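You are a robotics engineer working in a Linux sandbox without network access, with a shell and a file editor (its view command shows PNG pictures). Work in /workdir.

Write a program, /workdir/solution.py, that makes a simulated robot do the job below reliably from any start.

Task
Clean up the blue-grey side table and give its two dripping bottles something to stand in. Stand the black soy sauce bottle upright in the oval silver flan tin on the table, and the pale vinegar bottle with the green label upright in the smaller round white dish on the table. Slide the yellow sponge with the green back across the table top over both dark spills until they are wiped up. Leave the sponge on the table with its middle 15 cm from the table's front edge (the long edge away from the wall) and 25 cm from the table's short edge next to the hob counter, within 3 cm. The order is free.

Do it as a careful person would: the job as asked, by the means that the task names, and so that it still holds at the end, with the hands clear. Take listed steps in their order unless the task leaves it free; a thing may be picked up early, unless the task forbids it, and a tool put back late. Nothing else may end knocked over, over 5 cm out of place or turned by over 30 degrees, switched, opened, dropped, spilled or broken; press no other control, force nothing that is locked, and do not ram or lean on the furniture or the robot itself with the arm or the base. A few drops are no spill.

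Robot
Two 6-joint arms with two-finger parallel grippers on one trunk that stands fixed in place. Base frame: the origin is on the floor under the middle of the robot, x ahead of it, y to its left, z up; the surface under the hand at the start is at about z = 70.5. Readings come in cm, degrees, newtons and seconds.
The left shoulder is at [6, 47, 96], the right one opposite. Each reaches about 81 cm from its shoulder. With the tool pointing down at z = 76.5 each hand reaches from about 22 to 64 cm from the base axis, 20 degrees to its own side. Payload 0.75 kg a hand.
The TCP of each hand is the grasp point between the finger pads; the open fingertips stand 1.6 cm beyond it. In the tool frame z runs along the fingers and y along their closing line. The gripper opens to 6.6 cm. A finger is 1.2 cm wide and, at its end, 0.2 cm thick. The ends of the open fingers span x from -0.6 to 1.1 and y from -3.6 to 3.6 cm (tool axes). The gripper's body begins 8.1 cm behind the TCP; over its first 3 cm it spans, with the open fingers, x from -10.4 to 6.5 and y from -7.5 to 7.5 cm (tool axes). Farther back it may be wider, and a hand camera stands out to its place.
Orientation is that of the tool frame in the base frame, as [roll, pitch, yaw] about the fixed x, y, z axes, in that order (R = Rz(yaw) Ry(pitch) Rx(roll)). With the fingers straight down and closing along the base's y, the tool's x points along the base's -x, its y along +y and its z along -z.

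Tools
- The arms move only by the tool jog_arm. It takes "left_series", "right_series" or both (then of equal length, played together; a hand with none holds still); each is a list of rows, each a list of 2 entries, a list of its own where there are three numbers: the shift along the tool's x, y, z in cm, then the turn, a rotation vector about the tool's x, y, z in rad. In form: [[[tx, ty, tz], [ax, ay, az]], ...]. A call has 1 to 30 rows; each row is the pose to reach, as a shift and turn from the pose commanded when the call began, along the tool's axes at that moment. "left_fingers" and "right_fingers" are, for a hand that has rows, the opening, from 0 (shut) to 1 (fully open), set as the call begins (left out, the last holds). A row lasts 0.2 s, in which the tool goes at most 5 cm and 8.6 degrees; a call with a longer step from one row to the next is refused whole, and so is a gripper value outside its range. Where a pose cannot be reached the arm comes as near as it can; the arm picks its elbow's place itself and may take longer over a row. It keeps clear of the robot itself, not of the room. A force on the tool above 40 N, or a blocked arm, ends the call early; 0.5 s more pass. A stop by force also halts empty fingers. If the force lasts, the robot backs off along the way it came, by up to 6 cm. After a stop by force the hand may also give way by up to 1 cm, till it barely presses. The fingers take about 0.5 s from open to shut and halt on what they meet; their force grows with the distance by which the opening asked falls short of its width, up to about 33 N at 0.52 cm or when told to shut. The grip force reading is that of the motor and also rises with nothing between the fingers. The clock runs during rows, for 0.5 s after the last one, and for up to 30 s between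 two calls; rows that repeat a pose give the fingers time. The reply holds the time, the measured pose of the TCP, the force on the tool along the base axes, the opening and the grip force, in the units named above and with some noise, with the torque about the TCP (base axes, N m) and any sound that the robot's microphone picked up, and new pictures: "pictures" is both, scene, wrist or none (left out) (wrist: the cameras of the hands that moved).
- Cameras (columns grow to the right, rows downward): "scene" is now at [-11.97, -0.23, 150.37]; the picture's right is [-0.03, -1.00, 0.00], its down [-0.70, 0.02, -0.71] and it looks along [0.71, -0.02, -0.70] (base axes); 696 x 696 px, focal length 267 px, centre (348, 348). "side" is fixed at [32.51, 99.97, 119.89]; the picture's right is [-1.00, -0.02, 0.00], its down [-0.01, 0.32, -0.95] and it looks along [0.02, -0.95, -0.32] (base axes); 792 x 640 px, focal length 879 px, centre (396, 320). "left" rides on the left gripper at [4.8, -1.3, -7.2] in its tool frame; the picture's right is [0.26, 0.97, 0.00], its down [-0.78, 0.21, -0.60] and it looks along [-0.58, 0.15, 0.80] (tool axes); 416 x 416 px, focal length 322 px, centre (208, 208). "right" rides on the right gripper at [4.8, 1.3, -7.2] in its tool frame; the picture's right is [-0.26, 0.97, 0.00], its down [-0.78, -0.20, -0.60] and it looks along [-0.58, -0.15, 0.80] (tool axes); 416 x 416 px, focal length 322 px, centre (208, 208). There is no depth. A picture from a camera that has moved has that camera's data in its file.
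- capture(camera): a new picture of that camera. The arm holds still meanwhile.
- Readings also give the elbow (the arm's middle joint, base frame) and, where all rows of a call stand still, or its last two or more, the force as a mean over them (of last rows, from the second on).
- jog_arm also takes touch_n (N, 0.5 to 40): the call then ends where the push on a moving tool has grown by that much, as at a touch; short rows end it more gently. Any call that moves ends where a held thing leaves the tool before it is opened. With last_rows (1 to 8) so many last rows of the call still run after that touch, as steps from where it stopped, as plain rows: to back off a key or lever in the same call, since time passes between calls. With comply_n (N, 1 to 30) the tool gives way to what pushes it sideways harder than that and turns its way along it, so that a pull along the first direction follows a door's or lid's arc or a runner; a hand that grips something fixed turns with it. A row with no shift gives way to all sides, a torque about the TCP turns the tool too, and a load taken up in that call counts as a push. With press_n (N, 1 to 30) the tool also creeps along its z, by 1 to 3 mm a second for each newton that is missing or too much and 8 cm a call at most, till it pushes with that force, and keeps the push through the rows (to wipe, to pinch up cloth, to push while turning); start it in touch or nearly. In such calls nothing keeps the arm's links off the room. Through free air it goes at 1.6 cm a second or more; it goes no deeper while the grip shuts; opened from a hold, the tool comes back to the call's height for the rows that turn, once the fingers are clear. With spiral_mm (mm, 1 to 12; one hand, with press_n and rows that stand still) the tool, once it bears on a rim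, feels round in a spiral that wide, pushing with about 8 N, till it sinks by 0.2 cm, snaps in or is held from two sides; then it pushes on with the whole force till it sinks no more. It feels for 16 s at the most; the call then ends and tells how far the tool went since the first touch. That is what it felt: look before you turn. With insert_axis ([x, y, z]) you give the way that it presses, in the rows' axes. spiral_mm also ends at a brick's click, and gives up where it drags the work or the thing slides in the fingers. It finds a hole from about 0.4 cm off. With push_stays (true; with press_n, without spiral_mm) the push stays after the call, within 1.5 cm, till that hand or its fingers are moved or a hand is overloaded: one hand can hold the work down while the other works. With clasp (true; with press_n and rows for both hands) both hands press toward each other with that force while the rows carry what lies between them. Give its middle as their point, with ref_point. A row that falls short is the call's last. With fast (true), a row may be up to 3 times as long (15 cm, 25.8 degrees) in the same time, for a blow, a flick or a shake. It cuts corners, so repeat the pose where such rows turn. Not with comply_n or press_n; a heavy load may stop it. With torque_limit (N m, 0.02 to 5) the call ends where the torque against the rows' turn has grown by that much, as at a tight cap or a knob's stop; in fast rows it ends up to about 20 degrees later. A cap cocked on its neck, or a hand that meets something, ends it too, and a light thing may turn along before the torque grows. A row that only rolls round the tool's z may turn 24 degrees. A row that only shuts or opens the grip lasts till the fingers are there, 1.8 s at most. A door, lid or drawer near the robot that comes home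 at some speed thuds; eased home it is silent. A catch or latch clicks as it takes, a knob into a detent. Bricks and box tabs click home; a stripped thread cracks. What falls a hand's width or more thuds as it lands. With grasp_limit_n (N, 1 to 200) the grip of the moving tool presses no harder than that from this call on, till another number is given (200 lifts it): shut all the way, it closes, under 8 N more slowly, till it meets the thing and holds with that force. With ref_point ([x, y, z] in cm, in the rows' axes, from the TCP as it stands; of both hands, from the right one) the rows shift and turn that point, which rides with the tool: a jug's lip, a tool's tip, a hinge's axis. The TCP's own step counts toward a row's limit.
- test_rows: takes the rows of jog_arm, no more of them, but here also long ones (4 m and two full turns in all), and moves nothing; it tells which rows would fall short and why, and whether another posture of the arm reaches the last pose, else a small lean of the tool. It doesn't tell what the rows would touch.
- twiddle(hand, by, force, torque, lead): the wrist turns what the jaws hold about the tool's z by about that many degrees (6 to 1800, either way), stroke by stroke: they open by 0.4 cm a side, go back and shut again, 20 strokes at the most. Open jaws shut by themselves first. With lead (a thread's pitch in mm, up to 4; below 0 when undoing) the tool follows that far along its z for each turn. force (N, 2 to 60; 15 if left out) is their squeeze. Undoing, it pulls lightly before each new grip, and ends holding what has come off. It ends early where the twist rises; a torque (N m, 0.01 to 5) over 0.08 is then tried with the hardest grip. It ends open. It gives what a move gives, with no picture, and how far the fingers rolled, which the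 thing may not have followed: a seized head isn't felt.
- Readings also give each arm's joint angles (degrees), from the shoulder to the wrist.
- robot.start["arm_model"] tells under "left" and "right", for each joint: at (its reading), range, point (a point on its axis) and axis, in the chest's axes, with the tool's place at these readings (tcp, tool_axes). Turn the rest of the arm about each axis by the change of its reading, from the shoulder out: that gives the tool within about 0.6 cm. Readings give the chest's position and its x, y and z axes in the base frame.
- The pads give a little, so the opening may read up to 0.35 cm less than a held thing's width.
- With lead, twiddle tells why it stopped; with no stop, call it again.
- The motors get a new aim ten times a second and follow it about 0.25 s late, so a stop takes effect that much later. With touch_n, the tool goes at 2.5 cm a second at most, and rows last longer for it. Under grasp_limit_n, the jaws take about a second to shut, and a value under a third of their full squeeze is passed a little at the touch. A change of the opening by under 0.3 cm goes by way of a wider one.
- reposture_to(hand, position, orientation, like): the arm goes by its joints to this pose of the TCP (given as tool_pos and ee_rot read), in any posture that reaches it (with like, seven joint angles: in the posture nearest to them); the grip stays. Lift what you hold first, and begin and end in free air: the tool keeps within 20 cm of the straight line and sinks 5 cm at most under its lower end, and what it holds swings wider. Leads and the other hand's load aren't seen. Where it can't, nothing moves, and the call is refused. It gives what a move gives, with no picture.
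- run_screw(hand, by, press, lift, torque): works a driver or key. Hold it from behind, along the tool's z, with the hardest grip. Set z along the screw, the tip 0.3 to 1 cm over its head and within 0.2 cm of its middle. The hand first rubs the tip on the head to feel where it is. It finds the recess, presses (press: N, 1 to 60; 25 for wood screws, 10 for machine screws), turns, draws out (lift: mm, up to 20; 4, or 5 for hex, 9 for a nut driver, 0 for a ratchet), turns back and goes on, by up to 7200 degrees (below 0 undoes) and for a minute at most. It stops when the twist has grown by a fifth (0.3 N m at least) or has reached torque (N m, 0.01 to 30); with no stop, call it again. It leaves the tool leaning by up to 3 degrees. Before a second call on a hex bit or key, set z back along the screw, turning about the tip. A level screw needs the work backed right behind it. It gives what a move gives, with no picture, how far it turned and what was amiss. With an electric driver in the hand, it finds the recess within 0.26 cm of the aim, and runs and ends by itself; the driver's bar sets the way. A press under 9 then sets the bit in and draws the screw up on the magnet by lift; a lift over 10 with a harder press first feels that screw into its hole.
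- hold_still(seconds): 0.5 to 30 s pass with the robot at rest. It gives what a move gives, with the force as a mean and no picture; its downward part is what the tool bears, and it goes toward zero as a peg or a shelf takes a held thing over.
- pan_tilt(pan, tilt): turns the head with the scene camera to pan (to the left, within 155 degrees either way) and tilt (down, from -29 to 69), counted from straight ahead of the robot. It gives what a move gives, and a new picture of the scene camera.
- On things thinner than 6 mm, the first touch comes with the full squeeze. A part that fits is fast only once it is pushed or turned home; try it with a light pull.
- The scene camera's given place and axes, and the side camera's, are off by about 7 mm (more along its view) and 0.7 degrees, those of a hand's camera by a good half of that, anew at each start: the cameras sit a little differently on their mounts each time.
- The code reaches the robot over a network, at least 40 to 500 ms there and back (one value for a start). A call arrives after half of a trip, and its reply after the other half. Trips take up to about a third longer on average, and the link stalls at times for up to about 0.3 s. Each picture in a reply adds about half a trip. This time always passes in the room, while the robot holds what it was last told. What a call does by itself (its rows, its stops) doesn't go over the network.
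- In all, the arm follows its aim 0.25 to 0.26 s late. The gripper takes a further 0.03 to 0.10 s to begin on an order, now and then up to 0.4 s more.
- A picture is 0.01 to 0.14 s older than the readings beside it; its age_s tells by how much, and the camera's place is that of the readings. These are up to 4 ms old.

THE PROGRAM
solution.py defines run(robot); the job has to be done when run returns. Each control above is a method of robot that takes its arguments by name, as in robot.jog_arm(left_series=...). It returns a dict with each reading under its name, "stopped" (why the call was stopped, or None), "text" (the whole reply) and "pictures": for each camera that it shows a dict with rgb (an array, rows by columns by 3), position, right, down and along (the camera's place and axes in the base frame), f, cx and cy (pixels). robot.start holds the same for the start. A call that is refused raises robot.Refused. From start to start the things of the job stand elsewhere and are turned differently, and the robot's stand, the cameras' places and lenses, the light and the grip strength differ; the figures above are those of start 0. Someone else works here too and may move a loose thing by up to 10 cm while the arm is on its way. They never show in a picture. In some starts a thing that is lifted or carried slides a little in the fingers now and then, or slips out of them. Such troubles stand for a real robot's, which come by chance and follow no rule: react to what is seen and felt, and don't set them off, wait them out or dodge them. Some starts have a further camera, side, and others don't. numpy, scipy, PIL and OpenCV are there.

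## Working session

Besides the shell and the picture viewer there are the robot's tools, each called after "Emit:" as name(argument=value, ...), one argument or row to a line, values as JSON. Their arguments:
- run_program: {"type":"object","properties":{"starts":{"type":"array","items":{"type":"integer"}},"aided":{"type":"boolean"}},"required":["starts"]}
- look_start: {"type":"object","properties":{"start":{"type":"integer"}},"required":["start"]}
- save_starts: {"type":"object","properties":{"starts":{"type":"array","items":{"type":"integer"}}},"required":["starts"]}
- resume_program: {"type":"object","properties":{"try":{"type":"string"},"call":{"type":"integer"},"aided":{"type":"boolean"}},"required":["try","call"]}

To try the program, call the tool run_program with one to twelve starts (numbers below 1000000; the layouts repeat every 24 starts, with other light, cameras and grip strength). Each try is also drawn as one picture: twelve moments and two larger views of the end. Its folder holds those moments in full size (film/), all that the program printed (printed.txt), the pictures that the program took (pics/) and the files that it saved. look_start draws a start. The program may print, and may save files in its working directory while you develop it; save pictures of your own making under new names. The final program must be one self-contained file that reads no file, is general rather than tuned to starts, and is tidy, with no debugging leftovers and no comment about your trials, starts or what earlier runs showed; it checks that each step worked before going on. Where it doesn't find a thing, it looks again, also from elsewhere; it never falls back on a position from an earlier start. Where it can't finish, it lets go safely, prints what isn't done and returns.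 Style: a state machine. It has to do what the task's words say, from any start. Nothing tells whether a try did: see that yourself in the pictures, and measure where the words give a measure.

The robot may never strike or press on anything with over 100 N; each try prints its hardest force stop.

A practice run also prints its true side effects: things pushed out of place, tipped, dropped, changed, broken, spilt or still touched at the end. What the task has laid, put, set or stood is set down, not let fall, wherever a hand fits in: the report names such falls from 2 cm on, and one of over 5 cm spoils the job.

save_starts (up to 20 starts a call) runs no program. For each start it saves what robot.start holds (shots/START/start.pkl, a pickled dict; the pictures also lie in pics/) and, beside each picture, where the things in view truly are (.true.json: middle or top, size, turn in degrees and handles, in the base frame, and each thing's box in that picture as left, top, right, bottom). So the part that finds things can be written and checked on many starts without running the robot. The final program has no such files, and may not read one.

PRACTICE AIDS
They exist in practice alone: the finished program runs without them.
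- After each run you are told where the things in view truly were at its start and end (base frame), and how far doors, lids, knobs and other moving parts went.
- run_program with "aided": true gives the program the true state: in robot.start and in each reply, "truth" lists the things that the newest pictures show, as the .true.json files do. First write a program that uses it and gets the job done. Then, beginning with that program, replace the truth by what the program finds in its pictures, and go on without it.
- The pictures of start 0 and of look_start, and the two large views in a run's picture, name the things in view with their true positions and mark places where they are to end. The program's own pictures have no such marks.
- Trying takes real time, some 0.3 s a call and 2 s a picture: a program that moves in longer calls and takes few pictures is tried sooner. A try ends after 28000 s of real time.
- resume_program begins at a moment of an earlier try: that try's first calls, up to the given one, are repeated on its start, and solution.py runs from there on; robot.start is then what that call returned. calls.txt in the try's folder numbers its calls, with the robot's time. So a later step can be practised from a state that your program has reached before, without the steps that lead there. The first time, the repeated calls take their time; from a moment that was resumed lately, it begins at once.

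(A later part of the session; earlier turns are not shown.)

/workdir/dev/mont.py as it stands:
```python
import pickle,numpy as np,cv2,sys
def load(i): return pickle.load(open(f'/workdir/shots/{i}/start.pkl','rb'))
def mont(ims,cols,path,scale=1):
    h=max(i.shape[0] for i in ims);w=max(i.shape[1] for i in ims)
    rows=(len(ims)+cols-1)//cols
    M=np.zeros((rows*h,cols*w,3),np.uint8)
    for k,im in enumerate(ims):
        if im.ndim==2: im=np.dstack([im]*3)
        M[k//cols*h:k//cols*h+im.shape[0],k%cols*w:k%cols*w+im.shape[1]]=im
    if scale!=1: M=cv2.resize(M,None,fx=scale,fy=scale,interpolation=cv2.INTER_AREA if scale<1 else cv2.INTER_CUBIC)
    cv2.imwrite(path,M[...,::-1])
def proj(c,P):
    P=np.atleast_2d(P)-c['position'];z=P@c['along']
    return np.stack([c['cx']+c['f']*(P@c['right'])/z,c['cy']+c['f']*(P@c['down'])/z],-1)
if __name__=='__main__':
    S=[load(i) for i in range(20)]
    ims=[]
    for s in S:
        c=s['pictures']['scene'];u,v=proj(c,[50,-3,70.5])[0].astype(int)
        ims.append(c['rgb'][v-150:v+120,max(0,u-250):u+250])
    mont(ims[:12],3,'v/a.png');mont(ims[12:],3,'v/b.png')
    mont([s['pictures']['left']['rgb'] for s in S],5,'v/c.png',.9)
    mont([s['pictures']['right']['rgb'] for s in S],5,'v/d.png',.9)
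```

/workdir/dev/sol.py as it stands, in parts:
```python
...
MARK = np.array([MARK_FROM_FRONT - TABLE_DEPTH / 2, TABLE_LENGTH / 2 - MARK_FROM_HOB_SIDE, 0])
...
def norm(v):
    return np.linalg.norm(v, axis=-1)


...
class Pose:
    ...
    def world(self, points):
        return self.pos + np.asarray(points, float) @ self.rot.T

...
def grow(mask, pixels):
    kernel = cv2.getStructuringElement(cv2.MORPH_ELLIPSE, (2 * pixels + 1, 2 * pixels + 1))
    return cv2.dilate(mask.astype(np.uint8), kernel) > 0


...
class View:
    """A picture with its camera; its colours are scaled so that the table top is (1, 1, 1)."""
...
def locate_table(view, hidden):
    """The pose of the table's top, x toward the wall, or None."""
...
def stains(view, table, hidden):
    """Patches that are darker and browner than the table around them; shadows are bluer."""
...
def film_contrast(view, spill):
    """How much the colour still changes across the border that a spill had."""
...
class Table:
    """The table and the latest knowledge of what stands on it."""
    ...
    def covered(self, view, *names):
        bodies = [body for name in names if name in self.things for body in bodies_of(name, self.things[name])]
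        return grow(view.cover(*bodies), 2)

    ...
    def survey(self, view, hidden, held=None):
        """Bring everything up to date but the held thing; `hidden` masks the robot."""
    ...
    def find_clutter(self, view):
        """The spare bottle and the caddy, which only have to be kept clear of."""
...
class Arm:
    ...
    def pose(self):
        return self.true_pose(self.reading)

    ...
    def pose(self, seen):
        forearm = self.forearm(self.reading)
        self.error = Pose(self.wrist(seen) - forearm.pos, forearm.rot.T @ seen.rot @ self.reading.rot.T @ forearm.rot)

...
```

Emit:
run_program(
  starts=[20,21,22,23,1001,2002,3003,4013,5005,6006,7017,8008],
)

```text
start 20: the program ran to its end; ended at 176 s after 96 calls; force stops 0; side effects: none; picture: runs/013_start20/film.png
truly, at the start (base frame, cm): soy sauce bottle middle [36.3, -8.8, 81.5], turned 93.0 degrees; flan mould middle [59.9, -3.6, 72.3], turned -9.0 degrees; cane vinegar bottle middle [48.3, -37.1, 81.5], turned 0.0 degrees; dipping dish middle [59.3, -24.4, 71.7], turned 135.0 degrees; sponge middle [50.7, 15.5, 72.1]; side table top top [58.0, -10.0, 70.5], turned -180.0 degrees; fish sauce bottle middle [65.0, -40.0, 80.0], turned -180.0 degrees; utensil caddy middle [75.0, 25.0, 79.0], turned -180.0 degrees
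truly, at the end (base frame, cm): soy sauce bottle middle [60.0, -3.8, 81.9], turned 81.0 degrees; flan mould middle [59.9, -3.6, 72.3], turned -9.0 degrees; cane vinegar bottle middle [59.3, -24.4, 82.6], turned 10.0 degrees; dipping dish middle [59.2, -24.5, 71.7], turned 135.0 degrees; sponge middle [42.4, 20.4, 72.1]; side table top top [58.0, -10.0, 70.5], turned -180.0 degrees
The job is done.

start 21: the program ran to its end; ended at 165 s after 104 calls; force stops 0; side effects: none; picture: runs/013_start21/film.png
truly, at the start (base frame, cm): soy sauce bottle middle [26.3, -9.7, 81.5], turned -173.0 degrees; flan mould middle [43.5, -4.4, 72.3], turned -44.0 degrees; cane vinegar bottle middle [43.8, -30.4, 81.5], turned -87.0 degrees; dipping dish middle [59.2, -15.3, 71.7], turned 59.0 degrees; sponge middle [52.1, 11.7, 72.1]; side table top top [53.0, -5.0, 70.5], turned 180.0 degrees; utensil caddy middle [70.0, 30.0, 79.0], turned 180.0 degrees; fish sauce bottle middle [60.0, -35.0, 80.0], turned 180.0 degrees
truly, at the end (base frame, cm): soy sauce bottle middle [43.4, -4.6, 81.9], turned 175.0 degrees; flan mould middle [43.5, -4.5, 72.3], turned -44.0 degrees; cane vinegar bottle middle [58.7, -15.4, 82.6], turned -85.0 degrees; dipping dish middle [58.9, -15.3, 71.7], turned 58.0 degrees; sponge middle [36.6, 24.9, 72.1]; side table top top [53.0, -5.0, 70.5], turned 180.0 degrees; fish sauce bottle middle [60.0, -35.0, 80.0], turned 180.0 degrees
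TAKE_BOTTLE: the right arm was stopped: stopped in row 6 (right hand): the held thing left the tool; the commanded pose is now the measured one
The job is done.

start 22: the program ran to its end; ended at 206 s after 133 calls; force stops 0; side effects: none; picture: runs/013_start22/film.png
truly, at the start (base frame, cm): soy sauce bottle middle [34.6, -4.9, 81.5], turned -148.0 degrees; flan mould middle [61.8, 4.9, 72.3], turned 13.0 degrees; cane vinegar bottle middle [37.9, -28.6, 81.5], turned 39.0 degrees; dipping dish middle [60.4, -8.7, 71.7], turned 152.0 degrees; sponge middle [48.0, 14.4, 72.1]; side table top top [58.0, -5.0, 70.5], turned 180.0 degrees; fish sauce bottle middle [65.0, -35.0, 80.0], turned 180.0 degrees
truly, at the end (base frame, cm): soy sauce bottle middle [61.7, 4.8, 81.9], turned -124.0 degrees; flan mould middle [61.8, 4.9, 72.3], turned 13.0 degrees; cane vinegar bottle middle [60.6, -8.7, 82.6], turned 43.0 degrees; dipping dish middle [60.5, -8.7, 71.7], turned 152.0 degrees; sponge middle [42.1, 25.4, 72.1]; side table top top [58.0, -5.0, 70.5], turned 180.0 degrees
TAKE_BOTTLE: the left arm was stopped: stopped in row 6 (left hand): the held thing left the tool; the commanded pose is now the measured one
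TAKE_BOTTLE: the left arm was stopped: stopped in row 6 (left hand): the held thing left the tool; the commanded pose is now the measured one
The job is done.

start 23: the program ran to its end; ended at 205 s after 99 calls; force stops 0; side effects: none; picture: runs/013_start23/film.png
truly, at the start (base frame, cm): soy sauce bottle middle [38.6, -4.3, 81.5], turned 121.0 degrees; flan mould middle [57.5, 0.8, 72.3], turned -167.0 degrees; cane vinegar bottle middle [38.9, -35.3, 81.5], turned -15.0 degrees; dipping dish middle [65.9, -12.9, 71.7], turned -85.0 degrees; sponge middle [53.2, 25.2, 72.1]; side table top top [63.0, -5.0, 70.5], turned 180.0 degrees
truly, at the end (base frame, cm): soy sauce bottle middle [57.6, 0.5, 81.9], turned 136.0 degrees; flan mould middle [57.5, 0.6, 72.3], turned -168.0 degrees; cane vinegar bottle middle [65.6, -12.9, 82.5], turned -4.0 degrees; dipping dish middle [65.6, -12.7, 71.7], turned -85.0 degrees; sponge middle [46.8, 25.1, 72.1]; side table top top [63.0, -5.0, 70.5], turned 180.0 degrees
The job is done.

start 1001: the program ran to its end; ended at 152 s after 93 calls; force stops 0; side effects: none; picture: runs/013_start1001/film.png
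truly, at the start (base frame, cm): soy sauce bottle middle [35.1, -6.2, 81.5], turned 16.0 degrees; flan mould middle [57.5, 0.0, 72.3], turned 78.0 degrees; cane vinegar bottle middle [27.6, -18.5, 81.5], turned -66.0 degrees; dipping dish middle [37.4, -16.9, 71.7], turned 96.0 degrees; sponge middle [48.8, 17.7, 72.1]; side table top top [53.0, 0.0, 70.5], turned -180.0 degrees; utensil caddy middle [70.0, 35.0, 79.0], turned -180.0 degrees
truly, at the end (base frame, cm): soy sauce bottle middle [57.4, 0.0, 81.9], turned 35.0 degrees; flan mould middle [57.5, 0.0, 72.3], turned 78.0 degrees; cane vinegar bottle middle [37.5, -16.8, 82.5], turned -75.0 degrees; dipping dish middle [37.4, -16.9, 71.7], turned 96.0 degrees; sponge middle [37.2, 29.6, 72.1]; side table top top [53.0, 0.0, 70.5], turned -180.0 degrees; fish sauce bottle middle [60.0, -30.0, 80.0], turned -180.0 degrees
The job is done.

start 2002: the program ran to its end; ended at 163 s after 98 calls; force stops 0; side effects: none; picture: runs/013_start2002/film.png
truly, at the start (base frame, cm): soy sauce bottle middle [29.1, -8.4, 81.5], turned 19.0 degrees; flan mould middle [59.5, 2.4, 72.3], turned 25.0 degrees; cane vinegar bottle middle [29.7, -26.9, 81.5], turned 5.0 degrees; dipping dish middle [47.4, -15.3, 71.7], turned 153.0 degrees; sponge middle [41.6, 1.5, 72.1]; side table top top [53.0, -5.0, 70.5], turned 180.0 degrees; utensil caddy middle [70.0, 30.0, 79.0], turned 180.0 degrees
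truly, at the end (base frame, cm): soy sauce bottle middle [59.3, 2.3, 81.9], turned 45.0 degrees; flan mould middle [59.5, 2.3, 72.3], turned 25.0 degrees; cane vinegar bottle middle [47.4, -14.9, 82.5], turned 1.0 degrees; dipping dish middle [47.2, -15.0, 71.7], turned 154.0 degrees; sponge middle [37.1, 24.9, 72.1]; side table top top [53.0, -5.0, 70.5], turned 180.0 degrees; fish sauce bottle middle [60.0, -35.0, 80.0], turned 180.0 degrees
The job is done.

start 3003: the program ran to its end; ended at 173 s after 99 calls; force stops 0; side effects: none; picture: runs/013_start3003/film.png
truly, at the start (base frame, cm): soy sauce bottle middle [38.0, -6.0, 81.5], turned -34.0 degrees; flan mould middle [60.3, 7.5, 72.3], turned -98.0 degrees; cane vinegar bottle middle [41.5, -23.5, 81.5], turned 129.0 degrees; dipping dish middle [48.5, -5.0, 71.7], turned -171.0 degrees; sponge middle [58.5, 23.6, 72.1]; side table top top [58.0, 0.0, 70.5], turned 180.0 degrees; fish sauce bottle middle [65.0, -30.0, 80.0], turned 180.0 degrees
truly, at the end (base frame, cm): soy sauce bottle middle [60.6, 7.4, 81.9], turned -11.0 degrees; flan mould middle [60.4, 7.5, 72.3], turned -98.0 degrees; cane vinegar bottle middle [48.6, -4.8, 82.6], turned 142.0 degrees; dipping dish middle [48.4, -5.0, 71.7], turned -171.0 degrees; sponge middle [42.0, 30.2, 72.1]; side table top top [58.0, 0.0, 70.5], turned 180.0 degrees
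The job is done.

start 4013: the program ran to its end; ended at 164 s after 98 calls; force stops 0; side effects: none; picture: runs/013_start4013/film.png
truly, at the start (base frame, cm): soy sauce bottle middle [31.7, -9.1, 81.5], turned 105.0 degrees; flan mould middle [51.8, -9.7, 72.3], turned -55.0 degrees; cane vinegar bottle middle [40.5, -41.2, 81.5], turned 70.0 degrees; dipping dish middle [62.6, -28.9, 71.7], turned -73.0 degrees; sponge middle [51.4, 10.1, 72.1]; side table top top [58.0, -10.0, 70.5], turned -180.0 degrees; fish sauce bottle middle [65.0, -40.0, 80.0], turned -180.0 degrees
truly, at the end (base frame, cm): soy sauce bottle middle [51.6, -9.7, 81.9], turned 91.0 degrees; flan mould middle [51.8, -9.7, 72.3], turned -55.0 degrees; cane vinegar bottle middle [62.4, -28.8, 82.5], turned 79.0 degrees; dipping dish middle [62.6, -28.7, 71.7], turned -74.0 degrees; sponge middle [42.1, 19.7, 72.1]; side table top top [58.0, -10.0, 70.5], turned -180.0 degrees
The job is done.

start 5005: the program ran to its end; ended at 142 s after 79 calls; force stops 0; side effects: none; picture: runs/013_start5005/film.png
truly, at the start (base frame, cm): soy sauce bottle middle [44.8, -7.3, 81.5], turned -86.0 degrees; flan mould middle [56.9, -10.2, 72.3], turned -94.0 degrees; cane vinegar bottle middle [36.6, -24.4, 81.5], turned 14.0 degrees; dipping dish middle [59.4, -29.9, 71.7], turned -28.0 degrees; sponge middle [54.1, 17.5, 72.1]; side table top top [58.0, -10.0, 70.5], turned 180.0 degrees
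truly, at the end (base frame, cm): soy sauce bottle middle [56.9, -10.1, 81.9], turned -96.0 degrees; flan mould middle [56.9, -10.2, 72.3], turned -94.0 degrees; cane vinegar bottle middle [59.3, -29.8, 82.6], turned -6.0 degrees; dipping dish middle [59.2, -29.8, 71.7], turned -29.0 degrees; sponge middle [39.8, 23.9, 72.1]
WIPE: there is no room to slide the sponge
Not done: the spills are not both seen wiped up; the sponge is not seen at its place.

start 6006: the program ran to its end; ended at 158 s after 94 calls; force stops 0; side effects: none; picture: runs/013_start6006/film.png
truly, at the start (base frame, cm): soy sauce bottle middle [31.5, -0.7, 81.5], turned -98.0 degrees; flan mould middle [55.2, 3.7, 72.3], turned -134.0 degrees; cane vinegar bottle middle [35.5, -30.6, 81.5], turned 118.0 degrees; dipping dish middle [54.9, -19.6, 71.7], turned 130.0 degrees; sponge middle [47.5, 29.4, 72.1]; side table top top [58.0, 0.0, 70.5], turned 180.0 degrees; fish sauce bottle middle [65.0, -30.0, 80.0], turned 180.0 degrees
truly, at the end (base frame, cm): soy sauce bottle middle [55.2, 3.3, 81.9], turned -77.0 degrees; flan mould middle [55.3, 3.6, 72.3], turned -134.0 degrees; cane vinegar bottle middle [55.1, -19.7, 82.6], turned 118.0 degrees; dipping dish middle [54.9, -19.8, 71.7], turned 130.0 degrees; sponge middle [42.2, 30.1, 72.1]; side table top top [58.0, 0.0, 70.5], turned 180.0 degrees
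The job is done.

start 7017: the program ran to its end; ended at 165 s after 102 calls; force stops 0; side effects: none; picture: runs/013_start7017/film.png
truly, at the start (base frame, cm): soy sauce bottle middle [41.8, -0.8, 81.5], turned -177.0 degrees; flan mould middle [60.6, -1.6, 72.3], turned 7.0 degrees; cane vinegar bottle middle [45.0, -27.4, 81.5], turned -50.0 degrees; dipping dish middle [57.7, -18.7, 71.7], turned 51.0 degrees; sponge middle [61.6, 21.8, 72.1]; side table top top [63.0, 0.0, 70.5], turned 180.0 degrees
truly, at the end (base frame, cm): soy sauce bottle middle [60.6, -1.5, 81.9], turned 170.0 degrees; flan mould middle [60.6, -1.6, 72.3], turned 7.0 degrees; cane vinegar bottle middle [57.8, -18.6, 82.5], turned -48.0 degrees; dipping dish middle [57.7, -18.8, 71.7], turned 51.0 degrees; sponge middle [47.5, 29.7, 72.1]; side table top top [63.0, 0.0, 70.5], turned 180.0 degrees
The job is done.

start 8008: the program ran to its end; ended at 149 s after 98 calls; force stops 0; side effects: none; picture: runs/013_start8008/film.png
truly, at the start (base frame, cm): soy sauce bottle middle [39.7, -5.8, 81.5], turned -114.0 degrees; flan mould middle [54.0, -1.8, 72.3], turned -100.0 degrees; cane vinegar bottle middle [41.3, -22.6, 81.5], turned -6.0 degrees; dipping dish middle [69.5, -19.2, 71.7], turned -110.0 degrees; sponge middle [62.2, 16.6, 72.1]; side table top top [63.0, -5.0, 70.5], turned -180.0 degrees
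truly, at the end (base frame, cm): soy sauce bottle middle [53.9, -1.7, 81.9], turned -120.0 degrees; flan mould middle [53.8, -1.8, 72.3], turned -100.0 degrees; cane vinegar bottle middle [69.6, -19.3, 82.6], turned -17.0 degrees; dipping dish middle [69.4, -19.1, 71.7], turned -111.0 degrees; sponge middle [47.3, 24.2, 72.1]; side table top top [63.0, -5.0, 70.5], turned -180.0 degrees
The job is done.
```

View /workdir/runs/013_start5005/film.png

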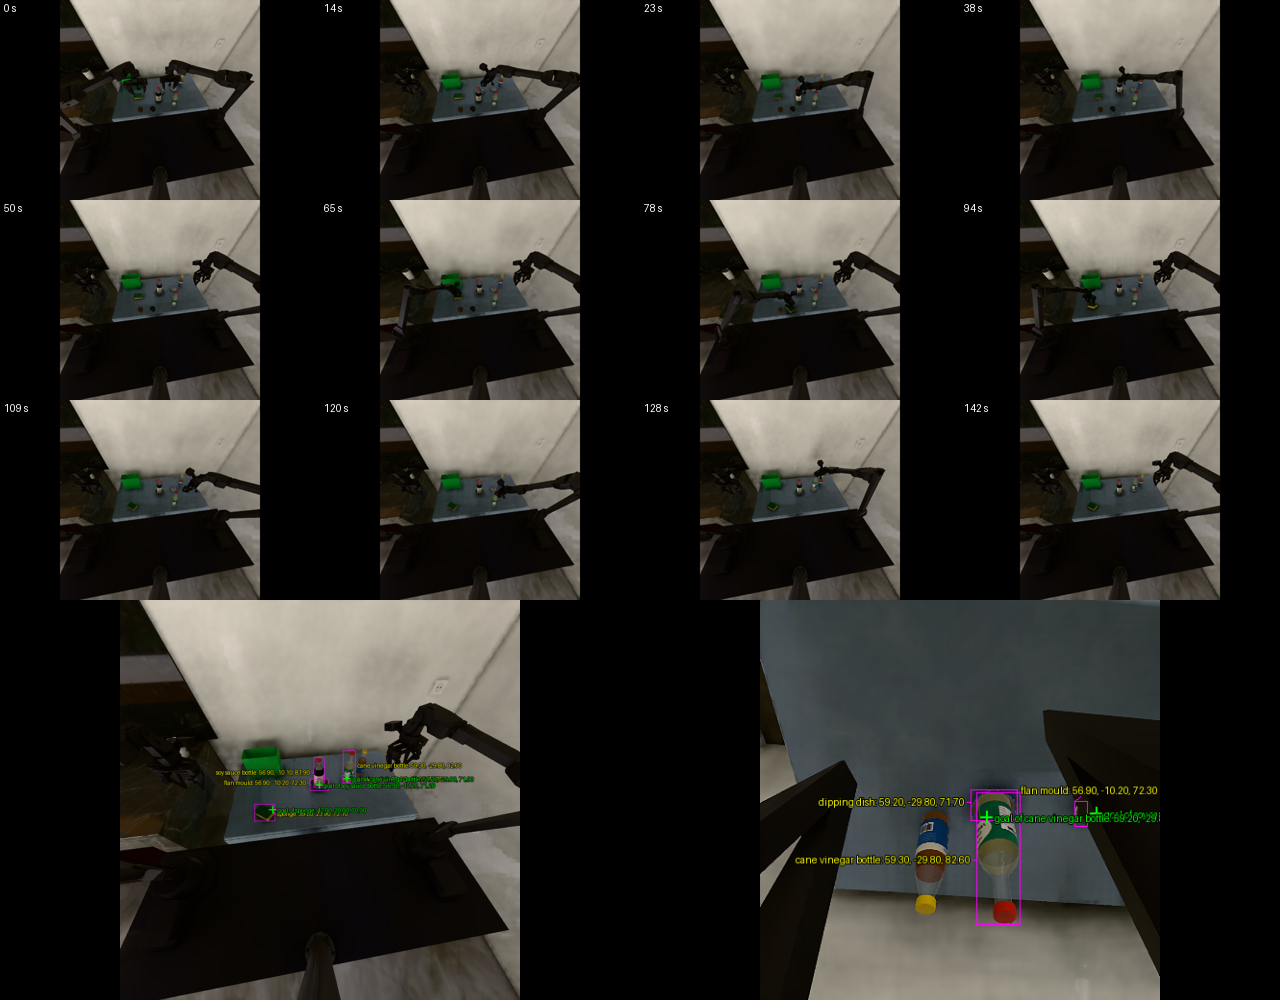

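```bash
cd /workdir; cut -c1-150 runs/013_start5005/calls.txt | head -90; ls runs/013_start5005/pics | grep png | tr '\n' ' '; cat dev/endv.py; ls dev
```

```text
1 4.1 s jog_arm
2 5.0 s reposture_to
3 8.6 s jog_arm
4 9.6 s reposture_to
5 9.8 s capture
6 13.7 s jog_arm
7 13.9 s capture
8 14.6 s capture
9 17.2 s jog_arm
10 17.4 s capture
11 18.1 s capture
12 21.4 s jog_arm
13 21.7 s capture
14 23.3 s jog_arm
15 24.8 s jog_arm
16 25.0 s capture
17 27.1 s jog_arm
18 27.4 s capture
19 27.8 s capture
20 30.9 s jog_arm
21 31.1 s capture
22 31.6 s capture
23 33.3 s jog_arm
24 34.6 s jog_arm
25 36.1 s jog_arm
26 37.7 s jog_arm
27 39.2 s jog_arm
28 40.8 s jog_arm
29 42.5 s jog_arm
30 42.7 s capture
31 44.5 s jog_arm
32 49.8 s jog_arm
33 50.0 s capture
34 53.9 s jog_arm
35 54.2 s capture
36 57.6 s jog_arm
37 57.8 s capture
38 58.4 s capture
39 60.1 s jog_arm
40 62.8 s jog_arm
41 64.5 s jog_arm
42 64.8 s capture
43 71.7 s jog_arm
44 78.0 s jog_arm
45 78.2 s capture
46 85.1 s jog_arm
47 90.9 s jog_arm
48 91.1 s capture
49 93.8 s jog_arm
50 94.0 s capture
51 94.4 s capture
52 99.9 s jog_arm
53 101.5 s jog_arm
54 101.7 s capture
55 109.3 s jog_arm
56 109.6 s capture
57 110.2 s capture
58 112.6 s jog_arm
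59 112.8 s capture
60 113.5 s capture
61 116.8 s jog_arm
62 117.0 s capture
63 118.5 s jog_arm
64 120.1 s jog_arm
65 120.3 s capture
66 122.4 s jog_arm
67 122.7 s capture
68 123.1 s capture
69 127.6 s jog_arm
70 127.8 s capture
71 128.2 s capture
72 130.2 s jog_arm
73 131.5 s jog_arm
74 133.1 s jog_arm
75 134.6 s jog_arm
76 134.9 s capture
77 136.6 s jog_arm
78 141.7 s jog_arm
79 142.0 s capture
000_left.png 000_right.png 000_scene.png 000_side.png 006_scene.png 008_scene.png 009_right.png 011_scene.png 012_right.png 014_right.png 018_right.png 020_right.png 021_scene.png 023_right.png 024_scene.png 033_right.png 038_scene.png 040_scene.png 042_scene.png 043_left.png 048_left.png 053_left.png 058_left.png 060_left.png 061_scene.png 065_scene.png 068_scene.png 069_right.png 071_scene.png 072_right.png 074_right.png 078_right.png 080_right.png 081_scene.png 083_right.png 084_scene.png 089_right.png 093_scene.png """endv.py RUN : the spill area in the last scene picture of each try, brightened"""
from common import *
import os
ims=[]
for d in sorted(glob.glob('/workdir/runs/'+sys.argv[1]+'*')):
    fs=sorted(glob.glob(d+'/pics/*scene.png'))
    for f in (fs[-1],):
        im=cv2.imread(f)[...,::-1].astype(np.float32);j=json.load(open(f[:-4]+'.json'))
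        if not ims: print(j)
        pic=dict(j,rgb=im);v=View(pic);p=locate_table(v,np.zeros(v.shape,bool))
        u,w=v.project(p.world([-14,6,3])).astype(int)
        c=np.clip(im[w-62:w+50,u-110:u+110]/v.white.mean()*130,0,255).astype(np.uint8)
        c=cv2.resize(c,None,fx=2.4,fy=2.4,interpolation=cv2.INTER_CUBIC);cv2.putText(c,d.split('start')[-1],(5,22),0,.8,(255,255,0),2);ims.append(c)
mont(ims,3,'/workdir/v/a.png',1)
__pycache__
build.sh
common.py
dbg.py
e1.py
e2.py
e3.py
e4.py
ed.py
endv.py
exp2.py
exp3.py
exp4.py
exp_base.py
fake.py
jfit.py
kin0.py
mock.py
mont.py
ov.py
parts_v1
parts_v2
sb.sh
sol.py
spy.py
t1.py
t10.py
t11.py
t12.py
t13.py
t14.py
t15.py
t16.py
t17.py
t18.py
t19.py
t2.py
t20.py
t21.py
t22.py
t23.py
t24.py
t25.py
t26.py
t27.py
t28.py
t29.py
t3.py
t30.py
t31.py
t32.py
t33.py
t34.py
t35.py
t36.py
t37.py
t38.py
t39.py
t4.py
t40.py
t5.py
t6.py
t7.py
t8.py
t9.py
tq.npy
tq.py
tq2.py
tr.py
tv.pkl
v1.py
```

```bash
cd /workdir/dev; cat common.py; cat > t41.py <<'E'
from common import *
d='/workdir/runs/013_start5005/pics/'
ims=[]
for n in ('006','038','061','065','093'):
    f=d+n+'_scene.png'
    im=cv2.imread(f)[...,::-1].astype(np.float32);j=json.load(open(f[:-4]+'.json'))
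    v=View(dict(j,rgb=im))
    c=np.clip(im[280:430,170:430]/v.white.mean()*130,0,255).astype(np.uint8)
    c=cv2.resize(c,None,fx=2.6,fy=2.6,interpolation=cv2.INTER_CUBIC);cv2.putText(c,n,(5,22),0,.8,(255,255,0),2);ims.append(c)
mont(ims,2,'/workdir/v/a.png',1)
E
python t41.py
```

```text
import json,pickle,glob,sys
from sol import *
from mont import mont,load
np.set_printoptions(precision=2,suppress=True,linewidth=170)
NAMES={'soy sauce bottle':'soy','cane vinegar bottle':'vinegar','flan mould':'tin','dipping dish':'dish','sponge':'sponge','side table top':'table'}
def tpose(o):
    if 'top' in o: return Pose(np.array(o['top']))
    if 'corners' in o:
        c=np.array(o['corners'])[:,:2];e=max([c[1]-c[0],c[2]-c[1]],key=norm);yaw=heading(e)
    else: yaw=o.get('yaw',0)
    return Pose(at_height(o['centre'],70.5),turn(UP*yaw))
def truth(i):
    T={}
    for f in glob.glob(f'/workdir/shots/{i}/pics/*.true.json'):
        for o in json.load(open(f))['things']:
            if o['name'] in NAMES: T[NAMES[o['name']]]=tpose(o)
    return T
OUT={'soy':partial(capped_bottle_outline,'soy'),'vinegar':partial(capped_bottle_outline,'vinegar'),'tin':partial(vessel_outline,'tin'),'dish':partial(vessel_outline,'dish'),'sponge':sponge_outline,'table':table_outline}
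def world_outline(T,eye):
    return [Edge(e.tone,e.contrast,p.world(e.points),p.world(e.inner)) for n,p in T.items() for e in OUT[n](p.local(eye))]
def draw(view,items,k=3,crop=None,gain=90):
    im=cv2.resize(np.clip(view.rgb*gain,0,255).astype(np.uint8),None,fx=k,fy=k,interpolation=cv2.INTER_CUBIC)
    for o,p in items:
        for e in o(p.local(view.camera.pos)):
            for u,v in (view.project(p.world(e.points))+.5)*k:
                if abs(u)<1e4 and abs(v)<1e4: cv2.circle(im,(int(u),int(v)),1,(255,0,255),-1)
    if crop is not None:
        (u,v),a,b=((view.project(crop[0]))*k).astype(int),int(crop[1]*k),int(crop[2]*k)
        im=im[max(0,v-b):v+b,max(0,u-a):u+a]
    return im
def true_view(pic,T,search=6,rot=1,cam=None,hidden=None,reaches=(4,3,2,2),slack=1,shift=.7):
    v=View(pic,cam);c=Pose(v.camera.pos)
    Tl={n:c.inverse()@p for n,p in T.items()}
    f=fit_outline(v,partial(world_outline,Tl),c,freedom([shift]*3,[rot]*3),search,reaches,hidden,slack)
    old=v.camera;v.camera=c@f.pose.inverse()@v.camera
    return v,f,v.camera.pos-old.pos,turn_vector(v.camera.rot@old.rot.T)
def tool(s,h): return Pose(np.array(s[h+'_tool_pos']),Rotation.from_euler('xyz',s[h+'_ee_rot'],degrees=True).as_matrix())
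def mount_of(s,h):
    pic=s['pictures'][h];v=View(pic);t=tool(s,h)
    f=fit_outline(v,finger_outline,t,freedom([.3]*3,[.3]*3),35,(10,6,3,2),slack=2)
    return f.pose.inverse()@v.camera,f
def fmask(v,tp):
    return v.cover(*[tp.world(np.array([[-.2,3.25,1.75],[1.2,3.25,1.75],[1.2,3.7,1.75],[-1.2,3.25,-4.5],[2.4,3.25,-4.5],[2.4,7,-4.5],[-1.2,7,-4.5]])*[1,s,1]) for s in(-1,1)])
def draw_table(v,tb,k=3,r=(220,95)):
    im=draw(v,[(OUT[n],p) for n,p in tb.things.items() if n in OUT]+[(table_outline,tb.pose)],k)
    for sp in tb.spills:
        for u,w in (v.project(sp[::3])+.5)*k: cv2.circle(im,(int(u),int(w)),0,(0,255,255),-1)
    for n in('caddy','spare bottle'):
        if n in tb.things:
            for u,w in (v.project(bodies_of(n,tb.things[n])[0])+.5)*k: cv2.circle(im,(int(u),int(w)),1,(255,255,0),-1)
    u,w=((v.project(tb.mark)+.5)*k).astype(int);cv2.drawMarker(im,(int(u),int(w)),(255,255,255),0,8)
    u,w=(v.project(tb.pose.pos-[6,0,0])*k).astype(int);return im[max(0,w-int(r[1]*k)):w+int(r[1]*k),max(0,u-int(r[0]*k)):u+int(r[0]*k)]
import types
def arms_of(s,r=None):
    A=[Arm(types.SimpleNamespace(start=s),h) for h in HANDS]
    if r is not None:
        for a in A: a.read(r)
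    return A
def cases():
    C=[Pose(*c) for c in pickle.load(open('/workdir/dev/tv.pkl','rb'))]
    for i in range(20):
        s=load(i);pic=s['pictures']['scene'];v=View(pic)
        yield i,s,truth(i),pic,View(pic,C[i]),grow(robot_mask(v,arms_of(s))&v.colour('black'),2)
```

View /workdir/v/a.png

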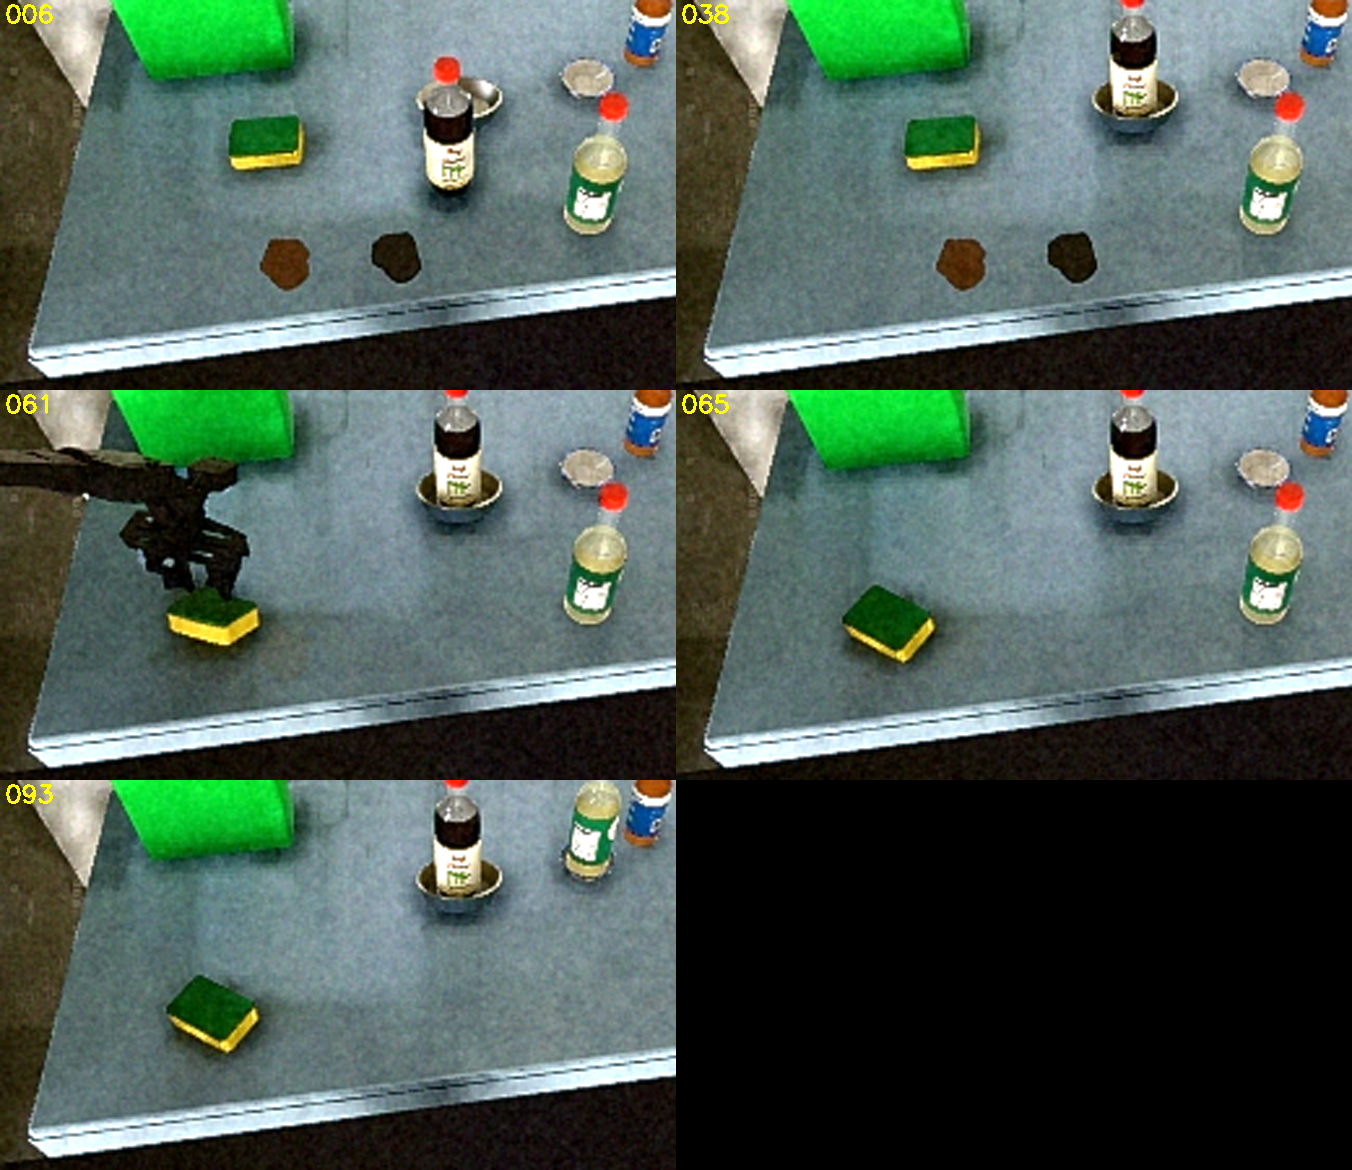

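```bash
cd /workdir/dev; cat > t42.py <<'E'
from common import *
d='/workdir/runs/013_start5005/pics/'
def V(n):
    f=d+n+'.png';im=cv2.imread(f)[...,::-1].astype(np.float32);j=json.load(open(f[:-4]+'.json'));return View(dict(j,rgb=im))
v=V('006_scene');h=np.zeros(v.shape,bool);tb=Table(locate_table(v,h));tb.find_clutter(v);tb.survey(v,h)
v=V('038_scene');tb.survey(v,h)
print({k:(p.pos,round(p.yaw)) for k,p in tb.things.items()},[(s.mean(0),len(s)) for s in tb.spills],tb.mark,tb.pose.yaw)
v=V('061_scene');tb.things['sponge']=Pose(tb.pose.world(MARK+[2.5,5,0]),tb.things['sponge'].rot)
hid=tb.covered(v,*tb.things)
for p in stains(v,tb.pose,grow(hid,3)): print('stain',p.mean(0),len(p),[round(norm(p[:,None]-s[::4]).min(),2) for s in tb.spills])
print([film_contrast(v,s) for s in tb.spills])
for n in('065','093'):
    v=V(n+'_scene');tb.survey(v,h);print(n,tb.things['sponge'].pos,[film_contrast(v,s) for s in tb.spills])
ims=[]
for n in('043','048','053','058','060'):
    im=cv2.imread(d+n+'_left.png')[...,::-1];im=np.clip(im*1.6,0,255).astype(np.uint8).copy();cv2.putText(im,n,(5,22),0,.8,(255,255,0),2);ims.append(im)
mont(ims,3,'/workdir/v/a.png',1)
E
python t42.py
```

```text
{'spare bottle': (array([ 64.98, -40.23,  70.5 ]), 0), 'caddy': (array([74.33, 25.08, 70.5 ]), 0), 'soy': (array([ 56.96, -10.24,  70.9 ]), 0), 'vinegar': (array([ 36.03, -24.6 ,  70.5 ]), 0), 'sponge': (array([53.64, 17.49, 70.5 ]), 88), 'tin': (array([ 56.14, -10.36,  70.5 ]), 87), 'dish': (array([ 58.8, -30.1,  70.5]), 0)} [(array([33.52,  0.85, 70.5 ]), 555), (array([34.52, 14.85, 70.5 ]), 593)] [41.33 19.86 70.5 ] -0.08543449277958172
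stain [59.75 32.61 70.5 ] 2712 [np.float64(24.23), np.float64(14.78)]
stain [36.08 23.33 70.5 ] 845 [np.float64(13.29), np.float64(0.0)]
[np.float32(0.03969246), np.float32(0.0842883)]
065 [39.39 23.84 70.5 ] [np.float32(0.009251952), np.float32(0.04255128)]
093 [39.37 23.84 70.5 ] [np.float32(0.032831907), np.float32(0.04042363)]
```

View /workdir/v/a.png

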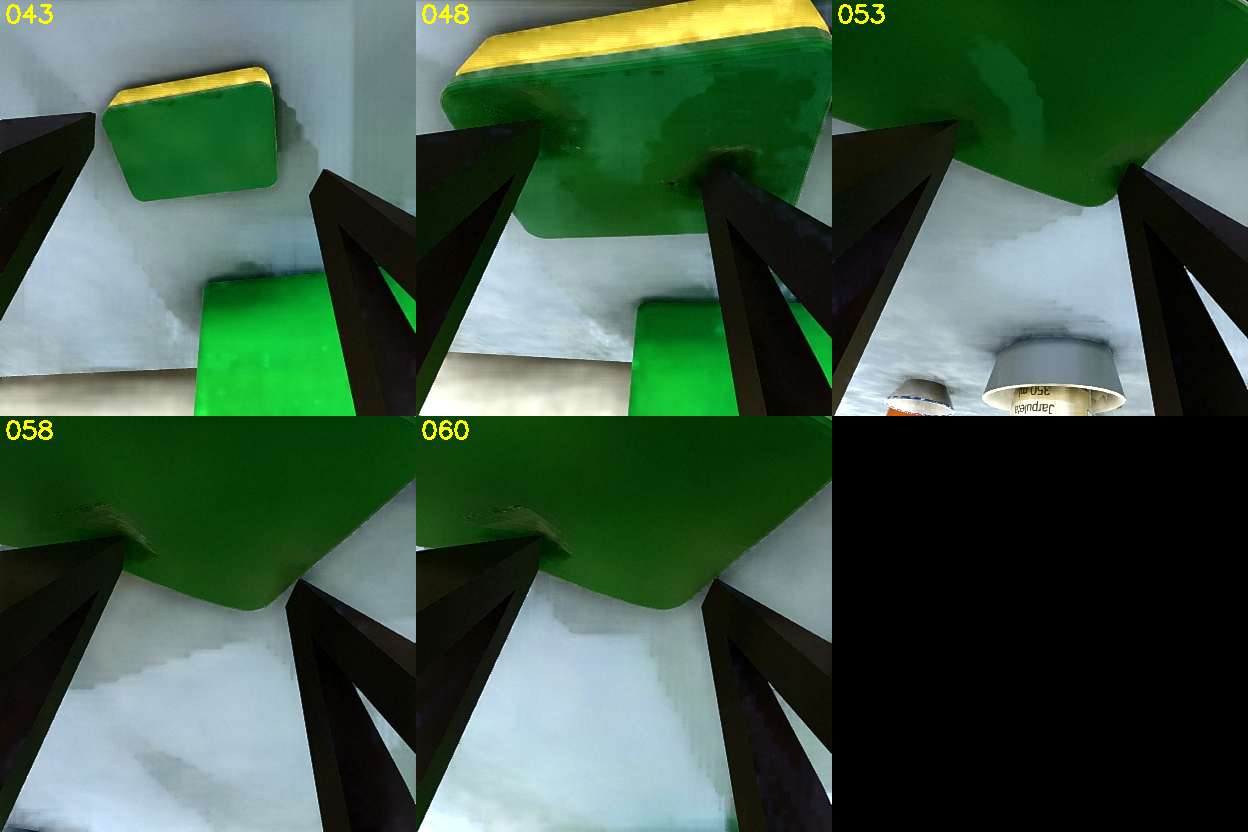

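```bash
cd /workdir/dev; cat /workdir/runs/013_start5005/pics/053_left.json; cat > t43.py <<'E'
from common import *
import os
ims=[]
for d in sorted(glob.glob('/workdir/runs/01[0-3]*')):
    row=[];lab=[]
    for f in sorted(glob.glob(d+'/pics/*_left.png')):
        im=cv2.imread(f)[...,::-1].astype(np.float32)
        r,g,b=np.moveaxis(cv2.GaussianBlur(im,(0,0),1.5),-1,0)
        gr=(g>1.2*r)&(g>1.2*b)
        if gr[:250].mean()>.33 and gr[90:150,170:240].mean()>.5:
            row.append(im)
    for im in ([row[0],row[1],row[-1]] if len(row)>2 else row):
        im=cv2.resize(np.clip(im*1.4,0,255).astype(np.uint8),(128,128),interpolation=cv2.INTER_AREA)[:100].copy();cv2.putText(im,d.split('/')[-1].replace('start','')[1:],(2,96),0,.4,(255,0,0),1);ims.append(im)
mont(ims,12,'/workdir/v/a.png',1)
E
python t43.py
```

```text
{"position": [32.8, 6.66, 80.98], "right": [0.6388, 0.7678, -0.0479], "down": [0.5529, -0.4149, 0.7226], "along": [0.535, -0.4881, -0.6896], "f": 322.4, "cx": 208.0, "cy": 208.0, "age_s": 0.032}
```

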